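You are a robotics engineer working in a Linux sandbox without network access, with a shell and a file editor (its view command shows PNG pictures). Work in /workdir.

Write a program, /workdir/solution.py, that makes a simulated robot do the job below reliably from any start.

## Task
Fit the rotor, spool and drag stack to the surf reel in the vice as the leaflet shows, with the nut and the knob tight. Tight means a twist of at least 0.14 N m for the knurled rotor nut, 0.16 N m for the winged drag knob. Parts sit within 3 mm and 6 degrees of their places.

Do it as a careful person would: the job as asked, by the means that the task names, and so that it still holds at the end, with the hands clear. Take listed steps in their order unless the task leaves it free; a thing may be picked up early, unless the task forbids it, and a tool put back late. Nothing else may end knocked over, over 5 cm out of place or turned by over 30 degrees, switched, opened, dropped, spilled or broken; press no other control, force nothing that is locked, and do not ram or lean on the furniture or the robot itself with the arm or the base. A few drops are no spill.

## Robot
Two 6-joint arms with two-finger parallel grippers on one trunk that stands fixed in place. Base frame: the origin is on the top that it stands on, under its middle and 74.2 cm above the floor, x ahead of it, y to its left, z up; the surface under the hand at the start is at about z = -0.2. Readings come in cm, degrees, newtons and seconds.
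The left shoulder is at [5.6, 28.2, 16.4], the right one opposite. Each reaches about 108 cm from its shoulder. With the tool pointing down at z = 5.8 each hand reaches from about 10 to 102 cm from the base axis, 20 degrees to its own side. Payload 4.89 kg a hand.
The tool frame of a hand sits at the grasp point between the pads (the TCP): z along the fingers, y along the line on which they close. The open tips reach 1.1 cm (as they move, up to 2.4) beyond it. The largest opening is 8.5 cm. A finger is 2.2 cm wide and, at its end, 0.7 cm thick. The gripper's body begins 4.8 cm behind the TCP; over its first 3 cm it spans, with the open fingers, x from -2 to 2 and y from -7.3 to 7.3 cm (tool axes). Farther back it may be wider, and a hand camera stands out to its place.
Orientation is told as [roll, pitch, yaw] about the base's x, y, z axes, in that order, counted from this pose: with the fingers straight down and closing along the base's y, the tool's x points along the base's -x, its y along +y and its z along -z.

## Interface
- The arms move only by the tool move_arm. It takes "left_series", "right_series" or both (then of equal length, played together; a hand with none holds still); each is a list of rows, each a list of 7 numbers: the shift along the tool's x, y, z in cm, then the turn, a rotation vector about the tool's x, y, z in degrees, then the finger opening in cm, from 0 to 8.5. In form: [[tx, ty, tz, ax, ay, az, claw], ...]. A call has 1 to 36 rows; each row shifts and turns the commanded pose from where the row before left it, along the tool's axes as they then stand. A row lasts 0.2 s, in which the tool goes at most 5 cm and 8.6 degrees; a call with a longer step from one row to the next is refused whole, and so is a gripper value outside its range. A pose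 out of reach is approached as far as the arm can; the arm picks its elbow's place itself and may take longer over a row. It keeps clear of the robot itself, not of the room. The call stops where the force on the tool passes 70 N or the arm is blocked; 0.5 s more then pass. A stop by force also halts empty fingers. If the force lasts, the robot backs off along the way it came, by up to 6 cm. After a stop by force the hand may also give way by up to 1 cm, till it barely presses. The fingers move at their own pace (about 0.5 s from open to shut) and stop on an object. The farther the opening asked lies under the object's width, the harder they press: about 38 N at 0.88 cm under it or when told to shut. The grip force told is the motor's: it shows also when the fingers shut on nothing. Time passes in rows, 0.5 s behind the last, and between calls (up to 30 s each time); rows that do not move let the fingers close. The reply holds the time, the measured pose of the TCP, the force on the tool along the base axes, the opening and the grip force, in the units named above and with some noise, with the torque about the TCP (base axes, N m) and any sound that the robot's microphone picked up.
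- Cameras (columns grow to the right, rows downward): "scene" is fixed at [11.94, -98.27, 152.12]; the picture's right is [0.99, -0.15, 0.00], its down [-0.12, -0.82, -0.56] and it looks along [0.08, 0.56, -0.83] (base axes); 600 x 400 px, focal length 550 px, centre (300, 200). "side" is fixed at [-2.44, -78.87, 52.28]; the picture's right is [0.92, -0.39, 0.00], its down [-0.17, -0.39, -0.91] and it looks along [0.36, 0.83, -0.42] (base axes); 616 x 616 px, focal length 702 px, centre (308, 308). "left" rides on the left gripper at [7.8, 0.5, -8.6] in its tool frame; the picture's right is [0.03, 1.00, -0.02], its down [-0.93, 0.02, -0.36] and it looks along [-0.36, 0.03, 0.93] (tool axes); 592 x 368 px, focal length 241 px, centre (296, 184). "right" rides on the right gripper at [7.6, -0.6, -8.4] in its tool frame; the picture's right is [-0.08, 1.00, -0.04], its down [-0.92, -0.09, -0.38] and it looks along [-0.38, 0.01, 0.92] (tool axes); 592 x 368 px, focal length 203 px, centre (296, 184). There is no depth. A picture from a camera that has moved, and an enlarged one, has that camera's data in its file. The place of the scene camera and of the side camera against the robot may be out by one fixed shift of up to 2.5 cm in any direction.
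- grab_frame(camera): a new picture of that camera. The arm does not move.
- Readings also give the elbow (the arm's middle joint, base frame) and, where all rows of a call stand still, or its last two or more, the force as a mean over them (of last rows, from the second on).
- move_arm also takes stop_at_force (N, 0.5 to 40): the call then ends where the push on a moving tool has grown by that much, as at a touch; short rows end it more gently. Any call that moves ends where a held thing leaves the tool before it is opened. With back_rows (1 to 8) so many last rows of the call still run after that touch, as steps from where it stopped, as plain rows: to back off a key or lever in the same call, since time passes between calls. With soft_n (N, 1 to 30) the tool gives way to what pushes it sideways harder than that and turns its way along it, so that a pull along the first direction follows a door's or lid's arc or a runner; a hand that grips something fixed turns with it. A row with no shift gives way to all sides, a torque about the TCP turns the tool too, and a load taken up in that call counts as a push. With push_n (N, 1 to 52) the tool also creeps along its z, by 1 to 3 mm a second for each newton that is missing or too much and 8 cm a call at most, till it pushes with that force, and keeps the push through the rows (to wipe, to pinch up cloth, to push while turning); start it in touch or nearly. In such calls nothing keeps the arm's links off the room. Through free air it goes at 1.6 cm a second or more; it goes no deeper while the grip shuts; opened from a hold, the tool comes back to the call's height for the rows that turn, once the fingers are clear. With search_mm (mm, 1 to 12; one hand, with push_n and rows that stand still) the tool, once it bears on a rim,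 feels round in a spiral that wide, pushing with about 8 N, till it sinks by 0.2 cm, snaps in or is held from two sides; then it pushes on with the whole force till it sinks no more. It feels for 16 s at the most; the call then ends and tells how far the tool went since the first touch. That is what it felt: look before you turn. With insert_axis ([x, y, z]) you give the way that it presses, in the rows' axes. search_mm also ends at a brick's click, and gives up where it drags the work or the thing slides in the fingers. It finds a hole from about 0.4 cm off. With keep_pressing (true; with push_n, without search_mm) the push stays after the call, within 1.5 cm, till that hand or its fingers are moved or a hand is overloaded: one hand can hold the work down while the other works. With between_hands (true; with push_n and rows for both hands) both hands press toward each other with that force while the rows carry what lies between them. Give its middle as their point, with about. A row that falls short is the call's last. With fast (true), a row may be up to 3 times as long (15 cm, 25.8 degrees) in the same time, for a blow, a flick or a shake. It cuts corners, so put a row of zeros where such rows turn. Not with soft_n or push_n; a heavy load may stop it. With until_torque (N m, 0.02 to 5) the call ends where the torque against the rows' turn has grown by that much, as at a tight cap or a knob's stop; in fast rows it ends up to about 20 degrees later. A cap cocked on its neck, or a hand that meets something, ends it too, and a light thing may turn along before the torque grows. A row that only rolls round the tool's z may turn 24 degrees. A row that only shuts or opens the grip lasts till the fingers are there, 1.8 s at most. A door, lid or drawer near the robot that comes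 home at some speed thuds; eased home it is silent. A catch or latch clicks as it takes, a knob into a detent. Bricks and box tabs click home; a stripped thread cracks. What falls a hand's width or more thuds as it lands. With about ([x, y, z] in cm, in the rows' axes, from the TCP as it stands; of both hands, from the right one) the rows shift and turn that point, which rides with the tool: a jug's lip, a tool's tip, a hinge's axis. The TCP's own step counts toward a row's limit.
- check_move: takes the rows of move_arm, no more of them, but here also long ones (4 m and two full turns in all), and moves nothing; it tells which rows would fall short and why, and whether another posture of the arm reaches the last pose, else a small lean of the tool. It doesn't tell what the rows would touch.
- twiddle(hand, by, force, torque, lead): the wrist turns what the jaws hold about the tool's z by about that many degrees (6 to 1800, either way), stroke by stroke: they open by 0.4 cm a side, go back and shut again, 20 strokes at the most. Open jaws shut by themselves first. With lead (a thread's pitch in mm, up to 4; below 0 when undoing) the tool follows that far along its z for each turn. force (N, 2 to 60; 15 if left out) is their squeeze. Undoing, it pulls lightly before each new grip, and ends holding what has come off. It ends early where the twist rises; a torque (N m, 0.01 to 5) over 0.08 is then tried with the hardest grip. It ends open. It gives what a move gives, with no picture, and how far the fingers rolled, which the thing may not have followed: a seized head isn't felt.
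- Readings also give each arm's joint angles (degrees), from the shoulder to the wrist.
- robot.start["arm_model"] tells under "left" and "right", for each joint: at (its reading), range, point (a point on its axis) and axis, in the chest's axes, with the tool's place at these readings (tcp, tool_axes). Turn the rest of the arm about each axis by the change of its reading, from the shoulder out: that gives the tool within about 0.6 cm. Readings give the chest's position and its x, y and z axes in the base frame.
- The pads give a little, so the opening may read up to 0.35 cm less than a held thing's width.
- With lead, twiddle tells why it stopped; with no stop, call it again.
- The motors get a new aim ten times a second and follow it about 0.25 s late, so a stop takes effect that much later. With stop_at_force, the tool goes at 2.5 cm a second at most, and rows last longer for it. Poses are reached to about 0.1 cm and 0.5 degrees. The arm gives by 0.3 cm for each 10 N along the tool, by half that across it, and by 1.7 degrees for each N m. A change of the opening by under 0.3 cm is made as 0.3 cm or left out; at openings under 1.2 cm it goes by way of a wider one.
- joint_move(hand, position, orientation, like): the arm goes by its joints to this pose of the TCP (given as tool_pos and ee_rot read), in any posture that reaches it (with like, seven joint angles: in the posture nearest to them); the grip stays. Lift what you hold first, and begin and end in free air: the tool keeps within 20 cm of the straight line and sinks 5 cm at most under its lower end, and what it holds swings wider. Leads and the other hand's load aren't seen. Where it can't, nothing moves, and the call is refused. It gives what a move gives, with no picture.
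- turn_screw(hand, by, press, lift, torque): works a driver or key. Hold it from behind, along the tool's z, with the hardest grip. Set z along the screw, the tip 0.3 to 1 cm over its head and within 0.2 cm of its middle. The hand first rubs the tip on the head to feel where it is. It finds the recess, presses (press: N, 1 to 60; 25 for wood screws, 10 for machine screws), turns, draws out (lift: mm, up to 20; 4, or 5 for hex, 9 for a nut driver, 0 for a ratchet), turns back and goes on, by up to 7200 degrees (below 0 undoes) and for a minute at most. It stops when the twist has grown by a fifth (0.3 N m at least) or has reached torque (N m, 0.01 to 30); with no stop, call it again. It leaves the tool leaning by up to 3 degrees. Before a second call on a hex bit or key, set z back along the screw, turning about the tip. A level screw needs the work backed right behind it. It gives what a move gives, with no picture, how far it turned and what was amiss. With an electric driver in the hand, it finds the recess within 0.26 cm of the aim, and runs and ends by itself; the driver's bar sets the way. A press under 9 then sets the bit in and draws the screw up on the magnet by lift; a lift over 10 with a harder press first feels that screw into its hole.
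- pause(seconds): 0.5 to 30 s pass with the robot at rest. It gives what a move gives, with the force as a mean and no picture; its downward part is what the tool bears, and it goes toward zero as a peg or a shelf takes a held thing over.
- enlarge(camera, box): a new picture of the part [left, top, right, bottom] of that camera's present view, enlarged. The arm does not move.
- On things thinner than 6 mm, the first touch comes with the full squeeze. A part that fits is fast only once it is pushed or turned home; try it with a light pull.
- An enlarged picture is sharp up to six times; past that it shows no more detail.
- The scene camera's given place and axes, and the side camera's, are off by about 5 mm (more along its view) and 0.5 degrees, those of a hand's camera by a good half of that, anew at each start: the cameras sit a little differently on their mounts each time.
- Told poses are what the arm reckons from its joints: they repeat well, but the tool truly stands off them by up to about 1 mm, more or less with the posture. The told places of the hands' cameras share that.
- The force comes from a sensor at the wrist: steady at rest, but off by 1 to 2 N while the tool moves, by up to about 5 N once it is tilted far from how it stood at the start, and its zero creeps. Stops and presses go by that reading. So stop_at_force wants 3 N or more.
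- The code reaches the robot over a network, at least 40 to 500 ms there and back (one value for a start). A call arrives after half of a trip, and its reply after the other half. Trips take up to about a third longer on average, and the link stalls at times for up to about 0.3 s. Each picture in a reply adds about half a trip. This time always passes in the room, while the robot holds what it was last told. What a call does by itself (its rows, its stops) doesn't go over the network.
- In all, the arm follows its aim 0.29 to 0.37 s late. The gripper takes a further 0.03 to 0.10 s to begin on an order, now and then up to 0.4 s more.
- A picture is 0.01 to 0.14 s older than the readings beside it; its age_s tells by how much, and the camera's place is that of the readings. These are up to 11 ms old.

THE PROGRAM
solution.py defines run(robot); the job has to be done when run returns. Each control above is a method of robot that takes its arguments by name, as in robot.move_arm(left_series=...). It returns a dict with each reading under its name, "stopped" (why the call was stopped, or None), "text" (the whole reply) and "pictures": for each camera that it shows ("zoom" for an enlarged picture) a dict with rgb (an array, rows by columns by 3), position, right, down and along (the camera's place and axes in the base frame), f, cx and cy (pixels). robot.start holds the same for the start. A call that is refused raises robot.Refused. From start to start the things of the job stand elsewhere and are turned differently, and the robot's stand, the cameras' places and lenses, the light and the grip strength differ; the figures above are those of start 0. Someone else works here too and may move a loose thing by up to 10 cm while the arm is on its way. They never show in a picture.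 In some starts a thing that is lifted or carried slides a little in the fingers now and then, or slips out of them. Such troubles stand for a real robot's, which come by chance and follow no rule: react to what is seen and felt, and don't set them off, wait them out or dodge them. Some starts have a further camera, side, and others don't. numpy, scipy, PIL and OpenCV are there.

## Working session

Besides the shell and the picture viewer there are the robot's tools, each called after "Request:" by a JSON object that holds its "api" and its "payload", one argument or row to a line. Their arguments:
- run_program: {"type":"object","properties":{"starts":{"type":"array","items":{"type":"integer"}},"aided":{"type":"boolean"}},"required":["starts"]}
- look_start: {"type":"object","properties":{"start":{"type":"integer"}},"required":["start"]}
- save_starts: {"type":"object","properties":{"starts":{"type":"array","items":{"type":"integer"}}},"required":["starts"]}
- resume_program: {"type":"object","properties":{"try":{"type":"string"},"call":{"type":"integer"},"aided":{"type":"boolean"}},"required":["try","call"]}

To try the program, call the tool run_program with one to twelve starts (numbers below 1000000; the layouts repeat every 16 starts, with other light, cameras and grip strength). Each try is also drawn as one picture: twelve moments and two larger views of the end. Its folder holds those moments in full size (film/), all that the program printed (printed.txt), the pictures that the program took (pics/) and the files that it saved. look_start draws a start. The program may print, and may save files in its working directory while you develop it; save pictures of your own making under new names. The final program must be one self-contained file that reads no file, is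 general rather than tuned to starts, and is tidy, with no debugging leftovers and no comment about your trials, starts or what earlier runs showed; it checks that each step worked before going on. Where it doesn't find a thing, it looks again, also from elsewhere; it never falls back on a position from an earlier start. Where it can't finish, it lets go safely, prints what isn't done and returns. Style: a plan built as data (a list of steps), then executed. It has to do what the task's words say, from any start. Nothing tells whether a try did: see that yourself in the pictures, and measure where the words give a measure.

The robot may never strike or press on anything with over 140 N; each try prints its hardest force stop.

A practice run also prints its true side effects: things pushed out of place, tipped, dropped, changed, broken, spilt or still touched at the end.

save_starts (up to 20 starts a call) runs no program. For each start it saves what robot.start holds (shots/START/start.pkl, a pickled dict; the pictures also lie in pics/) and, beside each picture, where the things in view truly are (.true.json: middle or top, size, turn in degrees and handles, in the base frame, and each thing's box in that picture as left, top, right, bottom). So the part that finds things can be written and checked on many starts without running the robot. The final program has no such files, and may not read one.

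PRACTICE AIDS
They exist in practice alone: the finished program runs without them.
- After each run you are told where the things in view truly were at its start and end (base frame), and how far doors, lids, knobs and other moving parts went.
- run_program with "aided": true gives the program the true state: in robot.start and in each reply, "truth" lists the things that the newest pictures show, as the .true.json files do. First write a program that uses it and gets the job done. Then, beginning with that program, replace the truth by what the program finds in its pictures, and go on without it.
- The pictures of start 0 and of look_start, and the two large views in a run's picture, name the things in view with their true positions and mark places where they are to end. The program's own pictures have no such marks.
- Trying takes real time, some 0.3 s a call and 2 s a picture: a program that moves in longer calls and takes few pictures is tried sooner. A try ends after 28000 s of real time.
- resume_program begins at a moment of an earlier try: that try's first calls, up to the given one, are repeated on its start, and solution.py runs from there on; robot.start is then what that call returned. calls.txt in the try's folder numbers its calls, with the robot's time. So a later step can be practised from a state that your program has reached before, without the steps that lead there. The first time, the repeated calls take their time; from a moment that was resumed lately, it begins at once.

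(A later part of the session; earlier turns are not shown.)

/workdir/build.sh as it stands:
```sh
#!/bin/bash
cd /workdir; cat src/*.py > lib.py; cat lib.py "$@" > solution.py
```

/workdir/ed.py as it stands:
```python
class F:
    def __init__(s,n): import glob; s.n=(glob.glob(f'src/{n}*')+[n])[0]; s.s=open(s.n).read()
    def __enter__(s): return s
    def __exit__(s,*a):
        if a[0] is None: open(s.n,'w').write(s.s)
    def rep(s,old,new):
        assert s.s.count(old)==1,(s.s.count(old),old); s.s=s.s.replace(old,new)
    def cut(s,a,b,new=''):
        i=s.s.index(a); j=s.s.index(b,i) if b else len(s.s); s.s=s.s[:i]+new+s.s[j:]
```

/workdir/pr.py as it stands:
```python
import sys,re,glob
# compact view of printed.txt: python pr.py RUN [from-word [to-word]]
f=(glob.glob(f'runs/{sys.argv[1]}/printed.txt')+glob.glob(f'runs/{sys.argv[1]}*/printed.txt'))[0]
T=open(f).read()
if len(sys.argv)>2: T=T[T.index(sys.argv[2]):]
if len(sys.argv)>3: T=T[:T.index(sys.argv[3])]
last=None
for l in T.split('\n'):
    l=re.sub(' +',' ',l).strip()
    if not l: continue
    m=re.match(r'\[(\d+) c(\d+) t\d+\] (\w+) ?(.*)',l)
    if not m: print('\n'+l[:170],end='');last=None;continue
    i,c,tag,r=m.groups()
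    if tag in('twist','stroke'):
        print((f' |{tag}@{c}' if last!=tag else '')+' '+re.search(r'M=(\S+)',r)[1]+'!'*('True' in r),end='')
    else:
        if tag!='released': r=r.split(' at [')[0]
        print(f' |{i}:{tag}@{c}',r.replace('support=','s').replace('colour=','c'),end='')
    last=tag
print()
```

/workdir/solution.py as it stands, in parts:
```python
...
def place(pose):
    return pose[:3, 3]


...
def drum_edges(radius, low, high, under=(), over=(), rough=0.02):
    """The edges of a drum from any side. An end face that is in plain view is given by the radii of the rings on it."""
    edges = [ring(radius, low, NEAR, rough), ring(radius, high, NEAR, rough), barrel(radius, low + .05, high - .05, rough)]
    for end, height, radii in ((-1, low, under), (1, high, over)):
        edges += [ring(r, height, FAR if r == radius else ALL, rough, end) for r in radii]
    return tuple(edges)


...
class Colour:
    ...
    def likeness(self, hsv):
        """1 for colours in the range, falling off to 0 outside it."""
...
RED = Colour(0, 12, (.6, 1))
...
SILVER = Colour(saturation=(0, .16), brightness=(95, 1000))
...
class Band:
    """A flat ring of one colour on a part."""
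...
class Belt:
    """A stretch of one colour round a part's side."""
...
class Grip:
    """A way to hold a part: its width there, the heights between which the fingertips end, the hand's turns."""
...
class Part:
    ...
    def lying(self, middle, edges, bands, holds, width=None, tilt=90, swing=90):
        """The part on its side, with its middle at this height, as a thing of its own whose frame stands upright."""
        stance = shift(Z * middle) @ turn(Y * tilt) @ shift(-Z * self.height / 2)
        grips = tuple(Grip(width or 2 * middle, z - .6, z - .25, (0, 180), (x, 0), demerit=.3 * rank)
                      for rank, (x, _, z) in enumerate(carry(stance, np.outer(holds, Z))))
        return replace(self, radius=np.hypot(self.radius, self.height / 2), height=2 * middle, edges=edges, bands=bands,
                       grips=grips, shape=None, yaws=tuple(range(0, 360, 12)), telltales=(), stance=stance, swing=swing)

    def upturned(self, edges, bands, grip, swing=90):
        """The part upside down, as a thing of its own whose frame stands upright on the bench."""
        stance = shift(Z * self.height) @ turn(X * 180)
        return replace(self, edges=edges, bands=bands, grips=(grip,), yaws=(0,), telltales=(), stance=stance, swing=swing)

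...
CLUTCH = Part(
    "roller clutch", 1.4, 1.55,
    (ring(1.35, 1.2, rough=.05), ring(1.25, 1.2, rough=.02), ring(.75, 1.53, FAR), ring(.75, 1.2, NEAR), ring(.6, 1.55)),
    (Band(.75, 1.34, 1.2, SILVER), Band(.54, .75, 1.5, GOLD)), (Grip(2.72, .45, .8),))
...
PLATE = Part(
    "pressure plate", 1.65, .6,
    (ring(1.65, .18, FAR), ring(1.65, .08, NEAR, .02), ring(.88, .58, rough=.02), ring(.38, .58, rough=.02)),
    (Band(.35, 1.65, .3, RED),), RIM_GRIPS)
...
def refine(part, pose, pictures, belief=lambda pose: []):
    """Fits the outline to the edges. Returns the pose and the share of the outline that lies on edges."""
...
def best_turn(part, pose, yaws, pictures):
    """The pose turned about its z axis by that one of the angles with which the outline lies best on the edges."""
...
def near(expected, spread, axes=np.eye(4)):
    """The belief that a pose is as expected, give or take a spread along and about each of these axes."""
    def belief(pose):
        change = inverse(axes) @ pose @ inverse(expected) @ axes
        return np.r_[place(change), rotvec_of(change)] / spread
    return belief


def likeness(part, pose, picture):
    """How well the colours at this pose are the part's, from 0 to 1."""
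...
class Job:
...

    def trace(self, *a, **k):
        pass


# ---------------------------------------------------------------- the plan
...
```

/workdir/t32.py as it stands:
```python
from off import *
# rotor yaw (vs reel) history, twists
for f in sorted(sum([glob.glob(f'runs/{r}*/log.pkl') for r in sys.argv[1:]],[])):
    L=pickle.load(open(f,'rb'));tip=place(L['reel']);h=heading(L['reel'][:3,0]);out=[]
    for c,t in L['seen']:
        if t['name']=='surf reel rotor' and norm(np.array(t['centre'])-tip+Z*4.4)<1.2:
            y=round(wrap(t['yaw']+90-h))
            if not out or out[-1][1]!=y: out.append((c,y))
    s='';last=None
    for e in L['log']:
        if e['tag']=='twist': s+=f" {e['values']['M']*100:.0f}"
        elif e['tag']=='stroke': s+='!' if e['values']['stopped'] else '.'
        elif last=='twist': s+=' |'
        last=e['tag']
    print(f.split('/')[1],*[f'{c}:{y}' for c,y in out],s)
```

```bash
cd /workdir && ./build.sh x_trace.py; python t32.py 040 | cut -c1-220; python pr.py 040_start157 "Done: fit the click" "Done: fit the carbon" | sed 's/|[0-9]*:changes[^|]*//g; s/|[0-9]*:inspect[^|]*//g' | cut -c1-900; cat > mkfinal.py <<'E'
# builds the final solution.py from src (no tracing)
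import glob,re
s=''.join(open(f).read() for f in sorted(glob.glob('src/*.py')))
s=s.replace('\n    def trace(self, *a, **k):\n        pass\n','')
s=re.sub(r'\n *self\.trace\(.*','',s)
assert 'trace' not in s
open('solution.py','w').write(s)
print(len(s.split('\n')),'lines; longest',max(map(len,s.split('\n'))))
E
python mkfinal.py; python - <<'E'
import ast,collections
s=open('/workdir/solution.py').read();t=ast.parse(s)
# unused locals / args
for fn in ast.walk(t):
    if isinstance(fn,ast.FunctionDef):
        st={n.id for n in ast.walk(fn) if isinstance(n,ast.Name) and isinstance(n.ctx,ast.Store)}|{a.arg for a in fn.args.args}
        ld={n.id for n in ast.walk(fn) if isinstance(n,ast.Name) and isinstance(n.ctx,ast.Load)}
        if st-ld-{'_','self'}: print(fn.name,st-ld-{'_','self'})
names=collections.Counter([n.id for n in ast.walk(t) if isinstance(n,ast.Name) and isinstance(n.ctx,ast.Load)]+[n.attr for n in ast.walk(t) if isinstance(n,ast.Attribute) and isinstance(n.ctx,ast.Load)])
for n in ast.walk(t):
    if isinstance(n,(ast.FunctionDef,ast.ClassDef)) and not names[n.name] and not n.name.startswith('__'): print('unused def',n.name)
    if isinstance(n,ast.Attribute) and isinstance(n.ctx,ast.Store) and not names[n.attr]: print('unused attr',n.attr)
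for n in t.body:
    if isinstance(n,ast.Assign):
        for m in ast.walk(n.targets[0]):
            if isinstance(m,ast.Name) and not names[m.id]: print('unused const',m.id)
    if isinstance(n,(ast.Import,ast.ImportFrom)):
        for a in n.names:
            if not names[a.asname or a.name]: print('unused import',a.name)
print([i+1 for i,l in enumerate(s.split('\n')) if len(l)>128])
E
```

```text
040_start144 175:0 180:-1 ............! 4 8 2 12 13 17 22 |...........! 16 18 21 25 29 |
040_start145 163:1 ............! 17 22 |............! 17 22 23 26 24 70 |
040_start146 171:0 297:34 340:2 ............! 9 13 16 16 20 22 18 20 15 13 23 |! 20 22 |............! 22 26 |
040_start147 157:0 283:-101 307:-105 320:1 ............! 17 17 22 20 20 19 16 23 |! 18 23 |............! 18 24 26 |
040_start148 157:-1 162:0 284:-26 313:0 ............! 16 18 22 23 |! 22 |...........! 18 21 28 |
040_start149 175:0 ............! 15 22 24 |............! 16 19 23 28 |
040_start152 157:0 ............! 14 18 20 23 |............! 20 24 29 |
040_start155 178:1 307:-108 323:-111 337:0 ............! 16 19 22 24 |! 16 20 17 20 22 26 |............! 22 26 |
040_start156 158:0 ............! 14 18 22 |............! 20 26 29 |
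040_start157 177:0 ............! 18 18 22 22 26 |............! 20 24 28 |
040_start158 155:0 ............! 18 18 19 22 22 |
040_start159 157:0 162:-1 286:-3 313:0 ............! 18 19 28 |! 23 |............! 24 26 |

Done: fit the click wheel. |78:grasp@360 cost=0.02 side=left tilt=0.0 swing=None kind=Grip |79:hover@366 s0.84 c1.0 d=[ 0.01 -0.02 0.05] |80:gripped@368 w=5.87 F=[-0.3 0.3 -0.9] g=40.4
NOTE 371 heard: thud
STOP 371 stopped in row 13 (left hand): the held thing left the tool; the comma [36.71 32.39 24.4 ]
Looking again: a part slipped out of the fingers. |81:pressed@374 excess=-0.62 F=[-0.3 0.1 -0.6] |82:seated@376 s0.19 c0.45 |83:seated@378 s0.22 c0.53 |84:seated@380 s0.27 c0.35 |98:grasp@402 cost=10.27 side=left tilt=50.0 swing=0 kind=Dab
Trying again: the left arm has no clear way. |111:grasp@421 cost=11.3 side=left tilt=58.0 swing=0 kind=Dab |112:hover@427 s0.83 c0.8 d=[0. 0.02 0.01] |113:dragged@431 way=[-2. -3.46 0. ] went=[-2.01 -3.43 -0.9 ] F=[-1.2 0.8 -0.8] |120:grasp@443 cost=9.58 side=left tilt=20.0 swing=0 kind=Dab |121:hover@449 s0.7 c0.96 d=[-0.06 -0.05 0.02] |122:dragged@453 way=[-3.86 -1.04 0. ] went=[-3.86 -1.06 -0.21] F=[0.4 0.9 2.6] |129:grasp@465 cost=7.47 side=left tilt=40.0 swing=0 kind=Grip |130:hover@471 s0.72 c0.99 d=[ 0.1 -0.07 0.05] |131:gripped@473 w=5.87 F=[-1. 0.4 -0.7] g=40.3 |132:laying@475 cost=-0.27 cramp=0.54 at=[16. 6. -0.44] |139:grasp@493 cost=1.78 side=left tilt=10.0 swing=None kind=Grip |140:hover@499 s0.6 c0.88 d=[-0.05 0.05 0.11] |141:gripped@501 w=5.83 F=[-1.1 0.9 -0.3] g=40.4 |142:held@506 s0.5 c1.0 d=[-0.14 -0.05 -0.07] r=[-2.37 -1.28 0.45] |143:slid@506 s0.73 c1.0 d=[-0.12 -0.05
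Done: fit the surf reel spool. |149:grasp@523 cost=0.03 side=left tilt=0.0 swing=None kind=Grip |150:hover@529 s0.94 c0.99 d=[0.03 0.05 0.07] |151:gripped@531 w=3.29 F=[-0.7 1. 0. ] g=41.0 |152:held@536 s0.86 c0.99 d=[0.11 0.05 0.01] r=[-0.73 -1.27 0.04] |153:down@540 hit=True foot=-0.51 F=[-0.5 0.7 0.6] |154:seated@543 s0.68 c0.85
2118 lines; longest 132
tool {'floor'}
tool {'floor'}
approach {'now'}
align {'support'}
unused def run
[466, 474, 847, 1965]
```

```bash
cd /workdir && sed -n '466p;474p;847p;1965p' solution.py; python - <<'E'
from ed import F
with F('g') as f:
    f.rep('''            now, support = refine(part, pose, [picture], near(pose, [0.04] * 3 + [0.5] * 3, pose))
            self.trace("hover", part, now, [picture], support=support, colour=likeness(part, now, picture), d=place(now) - place(pose))''',
'''            _, support = refine(part, pose, [picture], near(pose, [0.04] * 3 + [0.5] * 3, pose))
            self.trace("hover", part, pose, [picture], support=support)''')
    f.rep('''            pose, support = refine(part, best_turn(part, seat, range(360), pictures), pictures)''','''            pose, _ = refine(part, best_turn(part, seat, range(360), pictures), pictures)''')
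    f.rep('''pictures, support=support, error=error)''','''pictures, error=error)''')
    f.rep('''"""Screws a part down from this height in half turns, then wrings it until it withstands well over the twist asked for."""''','''"""Screws a part down from this height in half turns, then wrings it until it bears well over the twist asked for."""''')
with F('b2') as f:
    f.rep('''    CLUTCH: [CLUTCH.lying(1.38, CLUTCH_RACE + drum_edges(.75, 1.2, 1.55, (), (.75, .6))[1:], (Belt(1.36, 0, 1.2, SILVER),), [.6]),''',
'''    CLUTCH: [CLUTCH.lying(1.38, CLUTCH_RACE + CLUTCH_SLEEVE, (Belt(1.36, 0, 1.2, SILVER),), [.6]),''')
    f.rep('''HOOD_SHELL = ''','''CLUTCH_SLEEVE = drum_edges(.75, 1.2, 1.55, (), (.75, .6))[1:]
HOOD_SHELL = ''')
    f.rep('''    PLATE: [PLATE.upturned(drum_edges(1.65, 0, .18, (1.65, .38)), (Band(.4, 1.65, 0, RED),), Grip(3.28, .25, .4, ahead=.9), 104)],''',
'''    PLATE: [PLATE.upturned(PLATE_UNDERSIDE, (Band(.4, 1.65, 0, RED),), Grip(3.28, .25, .4, ahead=.9), swing=104)],''')
    f.rep('''KNOB_UNDERSIDE = (''','''PLATE_UNDERSIDE = drum_edges(1.65, 0, .18, (1.65, .38))
KNOB_UNDERSIDE = (''')
    f.rep('''Grip(4.2, 1, 1.3), 105)''','''Grip(4.2, 1, 1.3), swing=105)''')
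    f.rep('''CLUTCH_RACE = drum''','''# How the parts look and are held when they have fallen over.
CLUTCH_RACE = drum''')
with F('d') as f:
    f.rep('''"""Looks for the place where the pictures agree on the colours of the reel's body, stem and pinion; true if there is one."""''','''"""Looks for where the pictures agree on the colours of the reel's body, stem and pinion. Tells whether they do."""''')
with F('h') as f:
    f.rep('''        except Trouble as trouble:
            print(f"Could not''','''        except Exception as trouble:   # whatever has gone wrong, the hands have to let go and leave
            print(f"Could not''')
E
./build.sh; python mkfinal.py; python -c "import solution"; grep -n "#" solution.py | grep -v -- "-----" | cut -c1-170; mkdir -p old/src_041 && cp src/*.py old/src_041/; cp solution.py old/final_041.py
```

```text
    CLUTCH: [CLUTCH.lying(1.38, CLUTCH_RACE + drum_edges(.75, 1.2, 1.55, (), (.75, .6))[1:], (Belt(1.36, 0, 1.2, SILVER),), [.6]),
    PLATE: [PLATE.upturned(drum_edges(1.65, 0, .18, (1.65, .38)), (Band(.4, 1.65, 0, RED),), Grip(3.28, .25, .4, ahead=.9), 104)],
        """Looks for the place where the pictures agree on the colours of the reel's body, stem and pinion; true if there is one."""
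        """Screws a part down from this height in half turns, then wrings it until it withstands well over the twist asked for."""
2121 lines; longest 128
20:AMPLE = 4.0   # a gap beyond which more room is of no use
21:ROOMY = 2.2   # the gap that a hand keeps while it moves fast
22:TOUCH = 4.5   # the force (N) at which a careful move stops
202:    end: int = ALL   # 1 if it is seen only from the part's top end, -1 if only from its foot
321:    floor: float = -0.47   # how low the corners of slanting pads may come
322:    ahead: float = 0.5     # how far towards those corners the hold may be
358:    yaws: tuple = (0,)           # the turns about its bore in which it looks different
359:    telltales: tuple = ()        # further bands on it or round it, which tell it from things of like look
360:    recognised_at: float = .56   # how well outline and colours together have to match
361:    stance: np.ndarray = field(default_factory=lambda: np.eye(4))   # the frame of edges and bands in this one
362:    swing: float = 90            # by how much it has to be turned to come to rest nearer to upright
457:# How the parts look and are held when they have fallen over.
482:# The reel's frame has its origin at the tip of the shaft and x towards the vice.
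488:              (GOLD, 0, -6.3), (GOLD, 0, -4.8))   # colour, x, z
490:    *(rod((-.5, 0, z), (1.4, 0, z), 1.9) for z in (3.4, 4.8, 6.2)), drum(2, 7, 9),                      # body
491:    rod((3, 0, 5.6), (9.5, 0, 7.9), .6), rod((9.5, 0, 7), (9.5, 0, 10.6), .8),                          # stem, foot
492:    rod((.9, -1.7, 5.4), (.9, 2.1, 5.4), .8), rod((.9, 2.4, 5.4), (.9, 3.7, 5.4), .55),                 # axle
493:    rod((.9, 3.8, 5.4), (-4.6, 4.8, 2.9), .35), rod((-4.6, 4.8, 2.9), (-4.6, 6, 2.9), .4),              # crank
494:    rod((-4.6, 7, 2.9), (-4.6, 7.5, 2.9), 1.25),                                                        # its knob
495:    block((7.2, 14), (-4.5, 4.5), (0, .6)), balls(grid([8.2, 13.1], [-3.6, 3.6], [.6]), .5),            # plate, bolts
496:    block((8.3, 13), (-2.6, 2.6), (.6, 9)),                                                             # jaws
497:    rod((11.8, -3, 7), (11.8, -5, 7), .7), rod((11.8, -4.9, 4), (11.8, -4.9, 10), .35)]))               # screw
503:COARSE = 2   # by how much a picture is shrunk for a wide search
827:BOARD = 0.8          # the thickness of a parts board, and the height of the posts on it
830:LOW_THINGS = 3.0     # the height of boards, posts and trays
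831:WORK_RADIUS = 54.0   # what lies farther from the reel belongs to another job, and may be as tall as the reel
1057:        self.load = None   # the part in the fingers and its pose in the tool's frame
1058:        self.wary = 0      # for how many more moves it feels its way, after it has run into something
1382:ATTEMPTS = 14        # how often a part is gone for
1383:HOPELESS = 30.0      # the cost at which a grasp is not worth trying
1384:FINGER_PLAY = 1.0    # by how much the fingers open wider than a part
1385:DEEPEST = -6.95      # how far down the shaft the fingertips get before the palm meets its tip
1388:SURVEY_ROUNDS = (((36, 26), (36, 8), (18, 8), (18, 26)), ((27, 17), (44, 12), (27, 0)))   # ahead, to the arm's own side
1389:GAUGE_VIEWS = ((-90, 14, 8), (-90, -22, 7), (-30, 0, 7), (30, 0, 15), (90, -22, 7), (90, 14, 8))   # yaw, tilt, distance
1405:    local: np.ndarray   # the tool's pose in the part's frame
1407:    swing: float = None   # for a part that has to be laid down again: by how much the hand then tilts back
1423:        self.tips = {}                          # the reel's frame as each arm has measured it
1424:        self.yaws = dict.fromkeys(parts, 0.0)   # how each fitted part is turned against the reel
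2057:    yaw: float = None   # its turn against the reel, if that matters
2073:    over: Fit = None   # the step that fitted the part under it, if that one has to keep its turn
2113:        except Exception as trouble:   # whatever has gone wrong, the hands have to let go and leave
```

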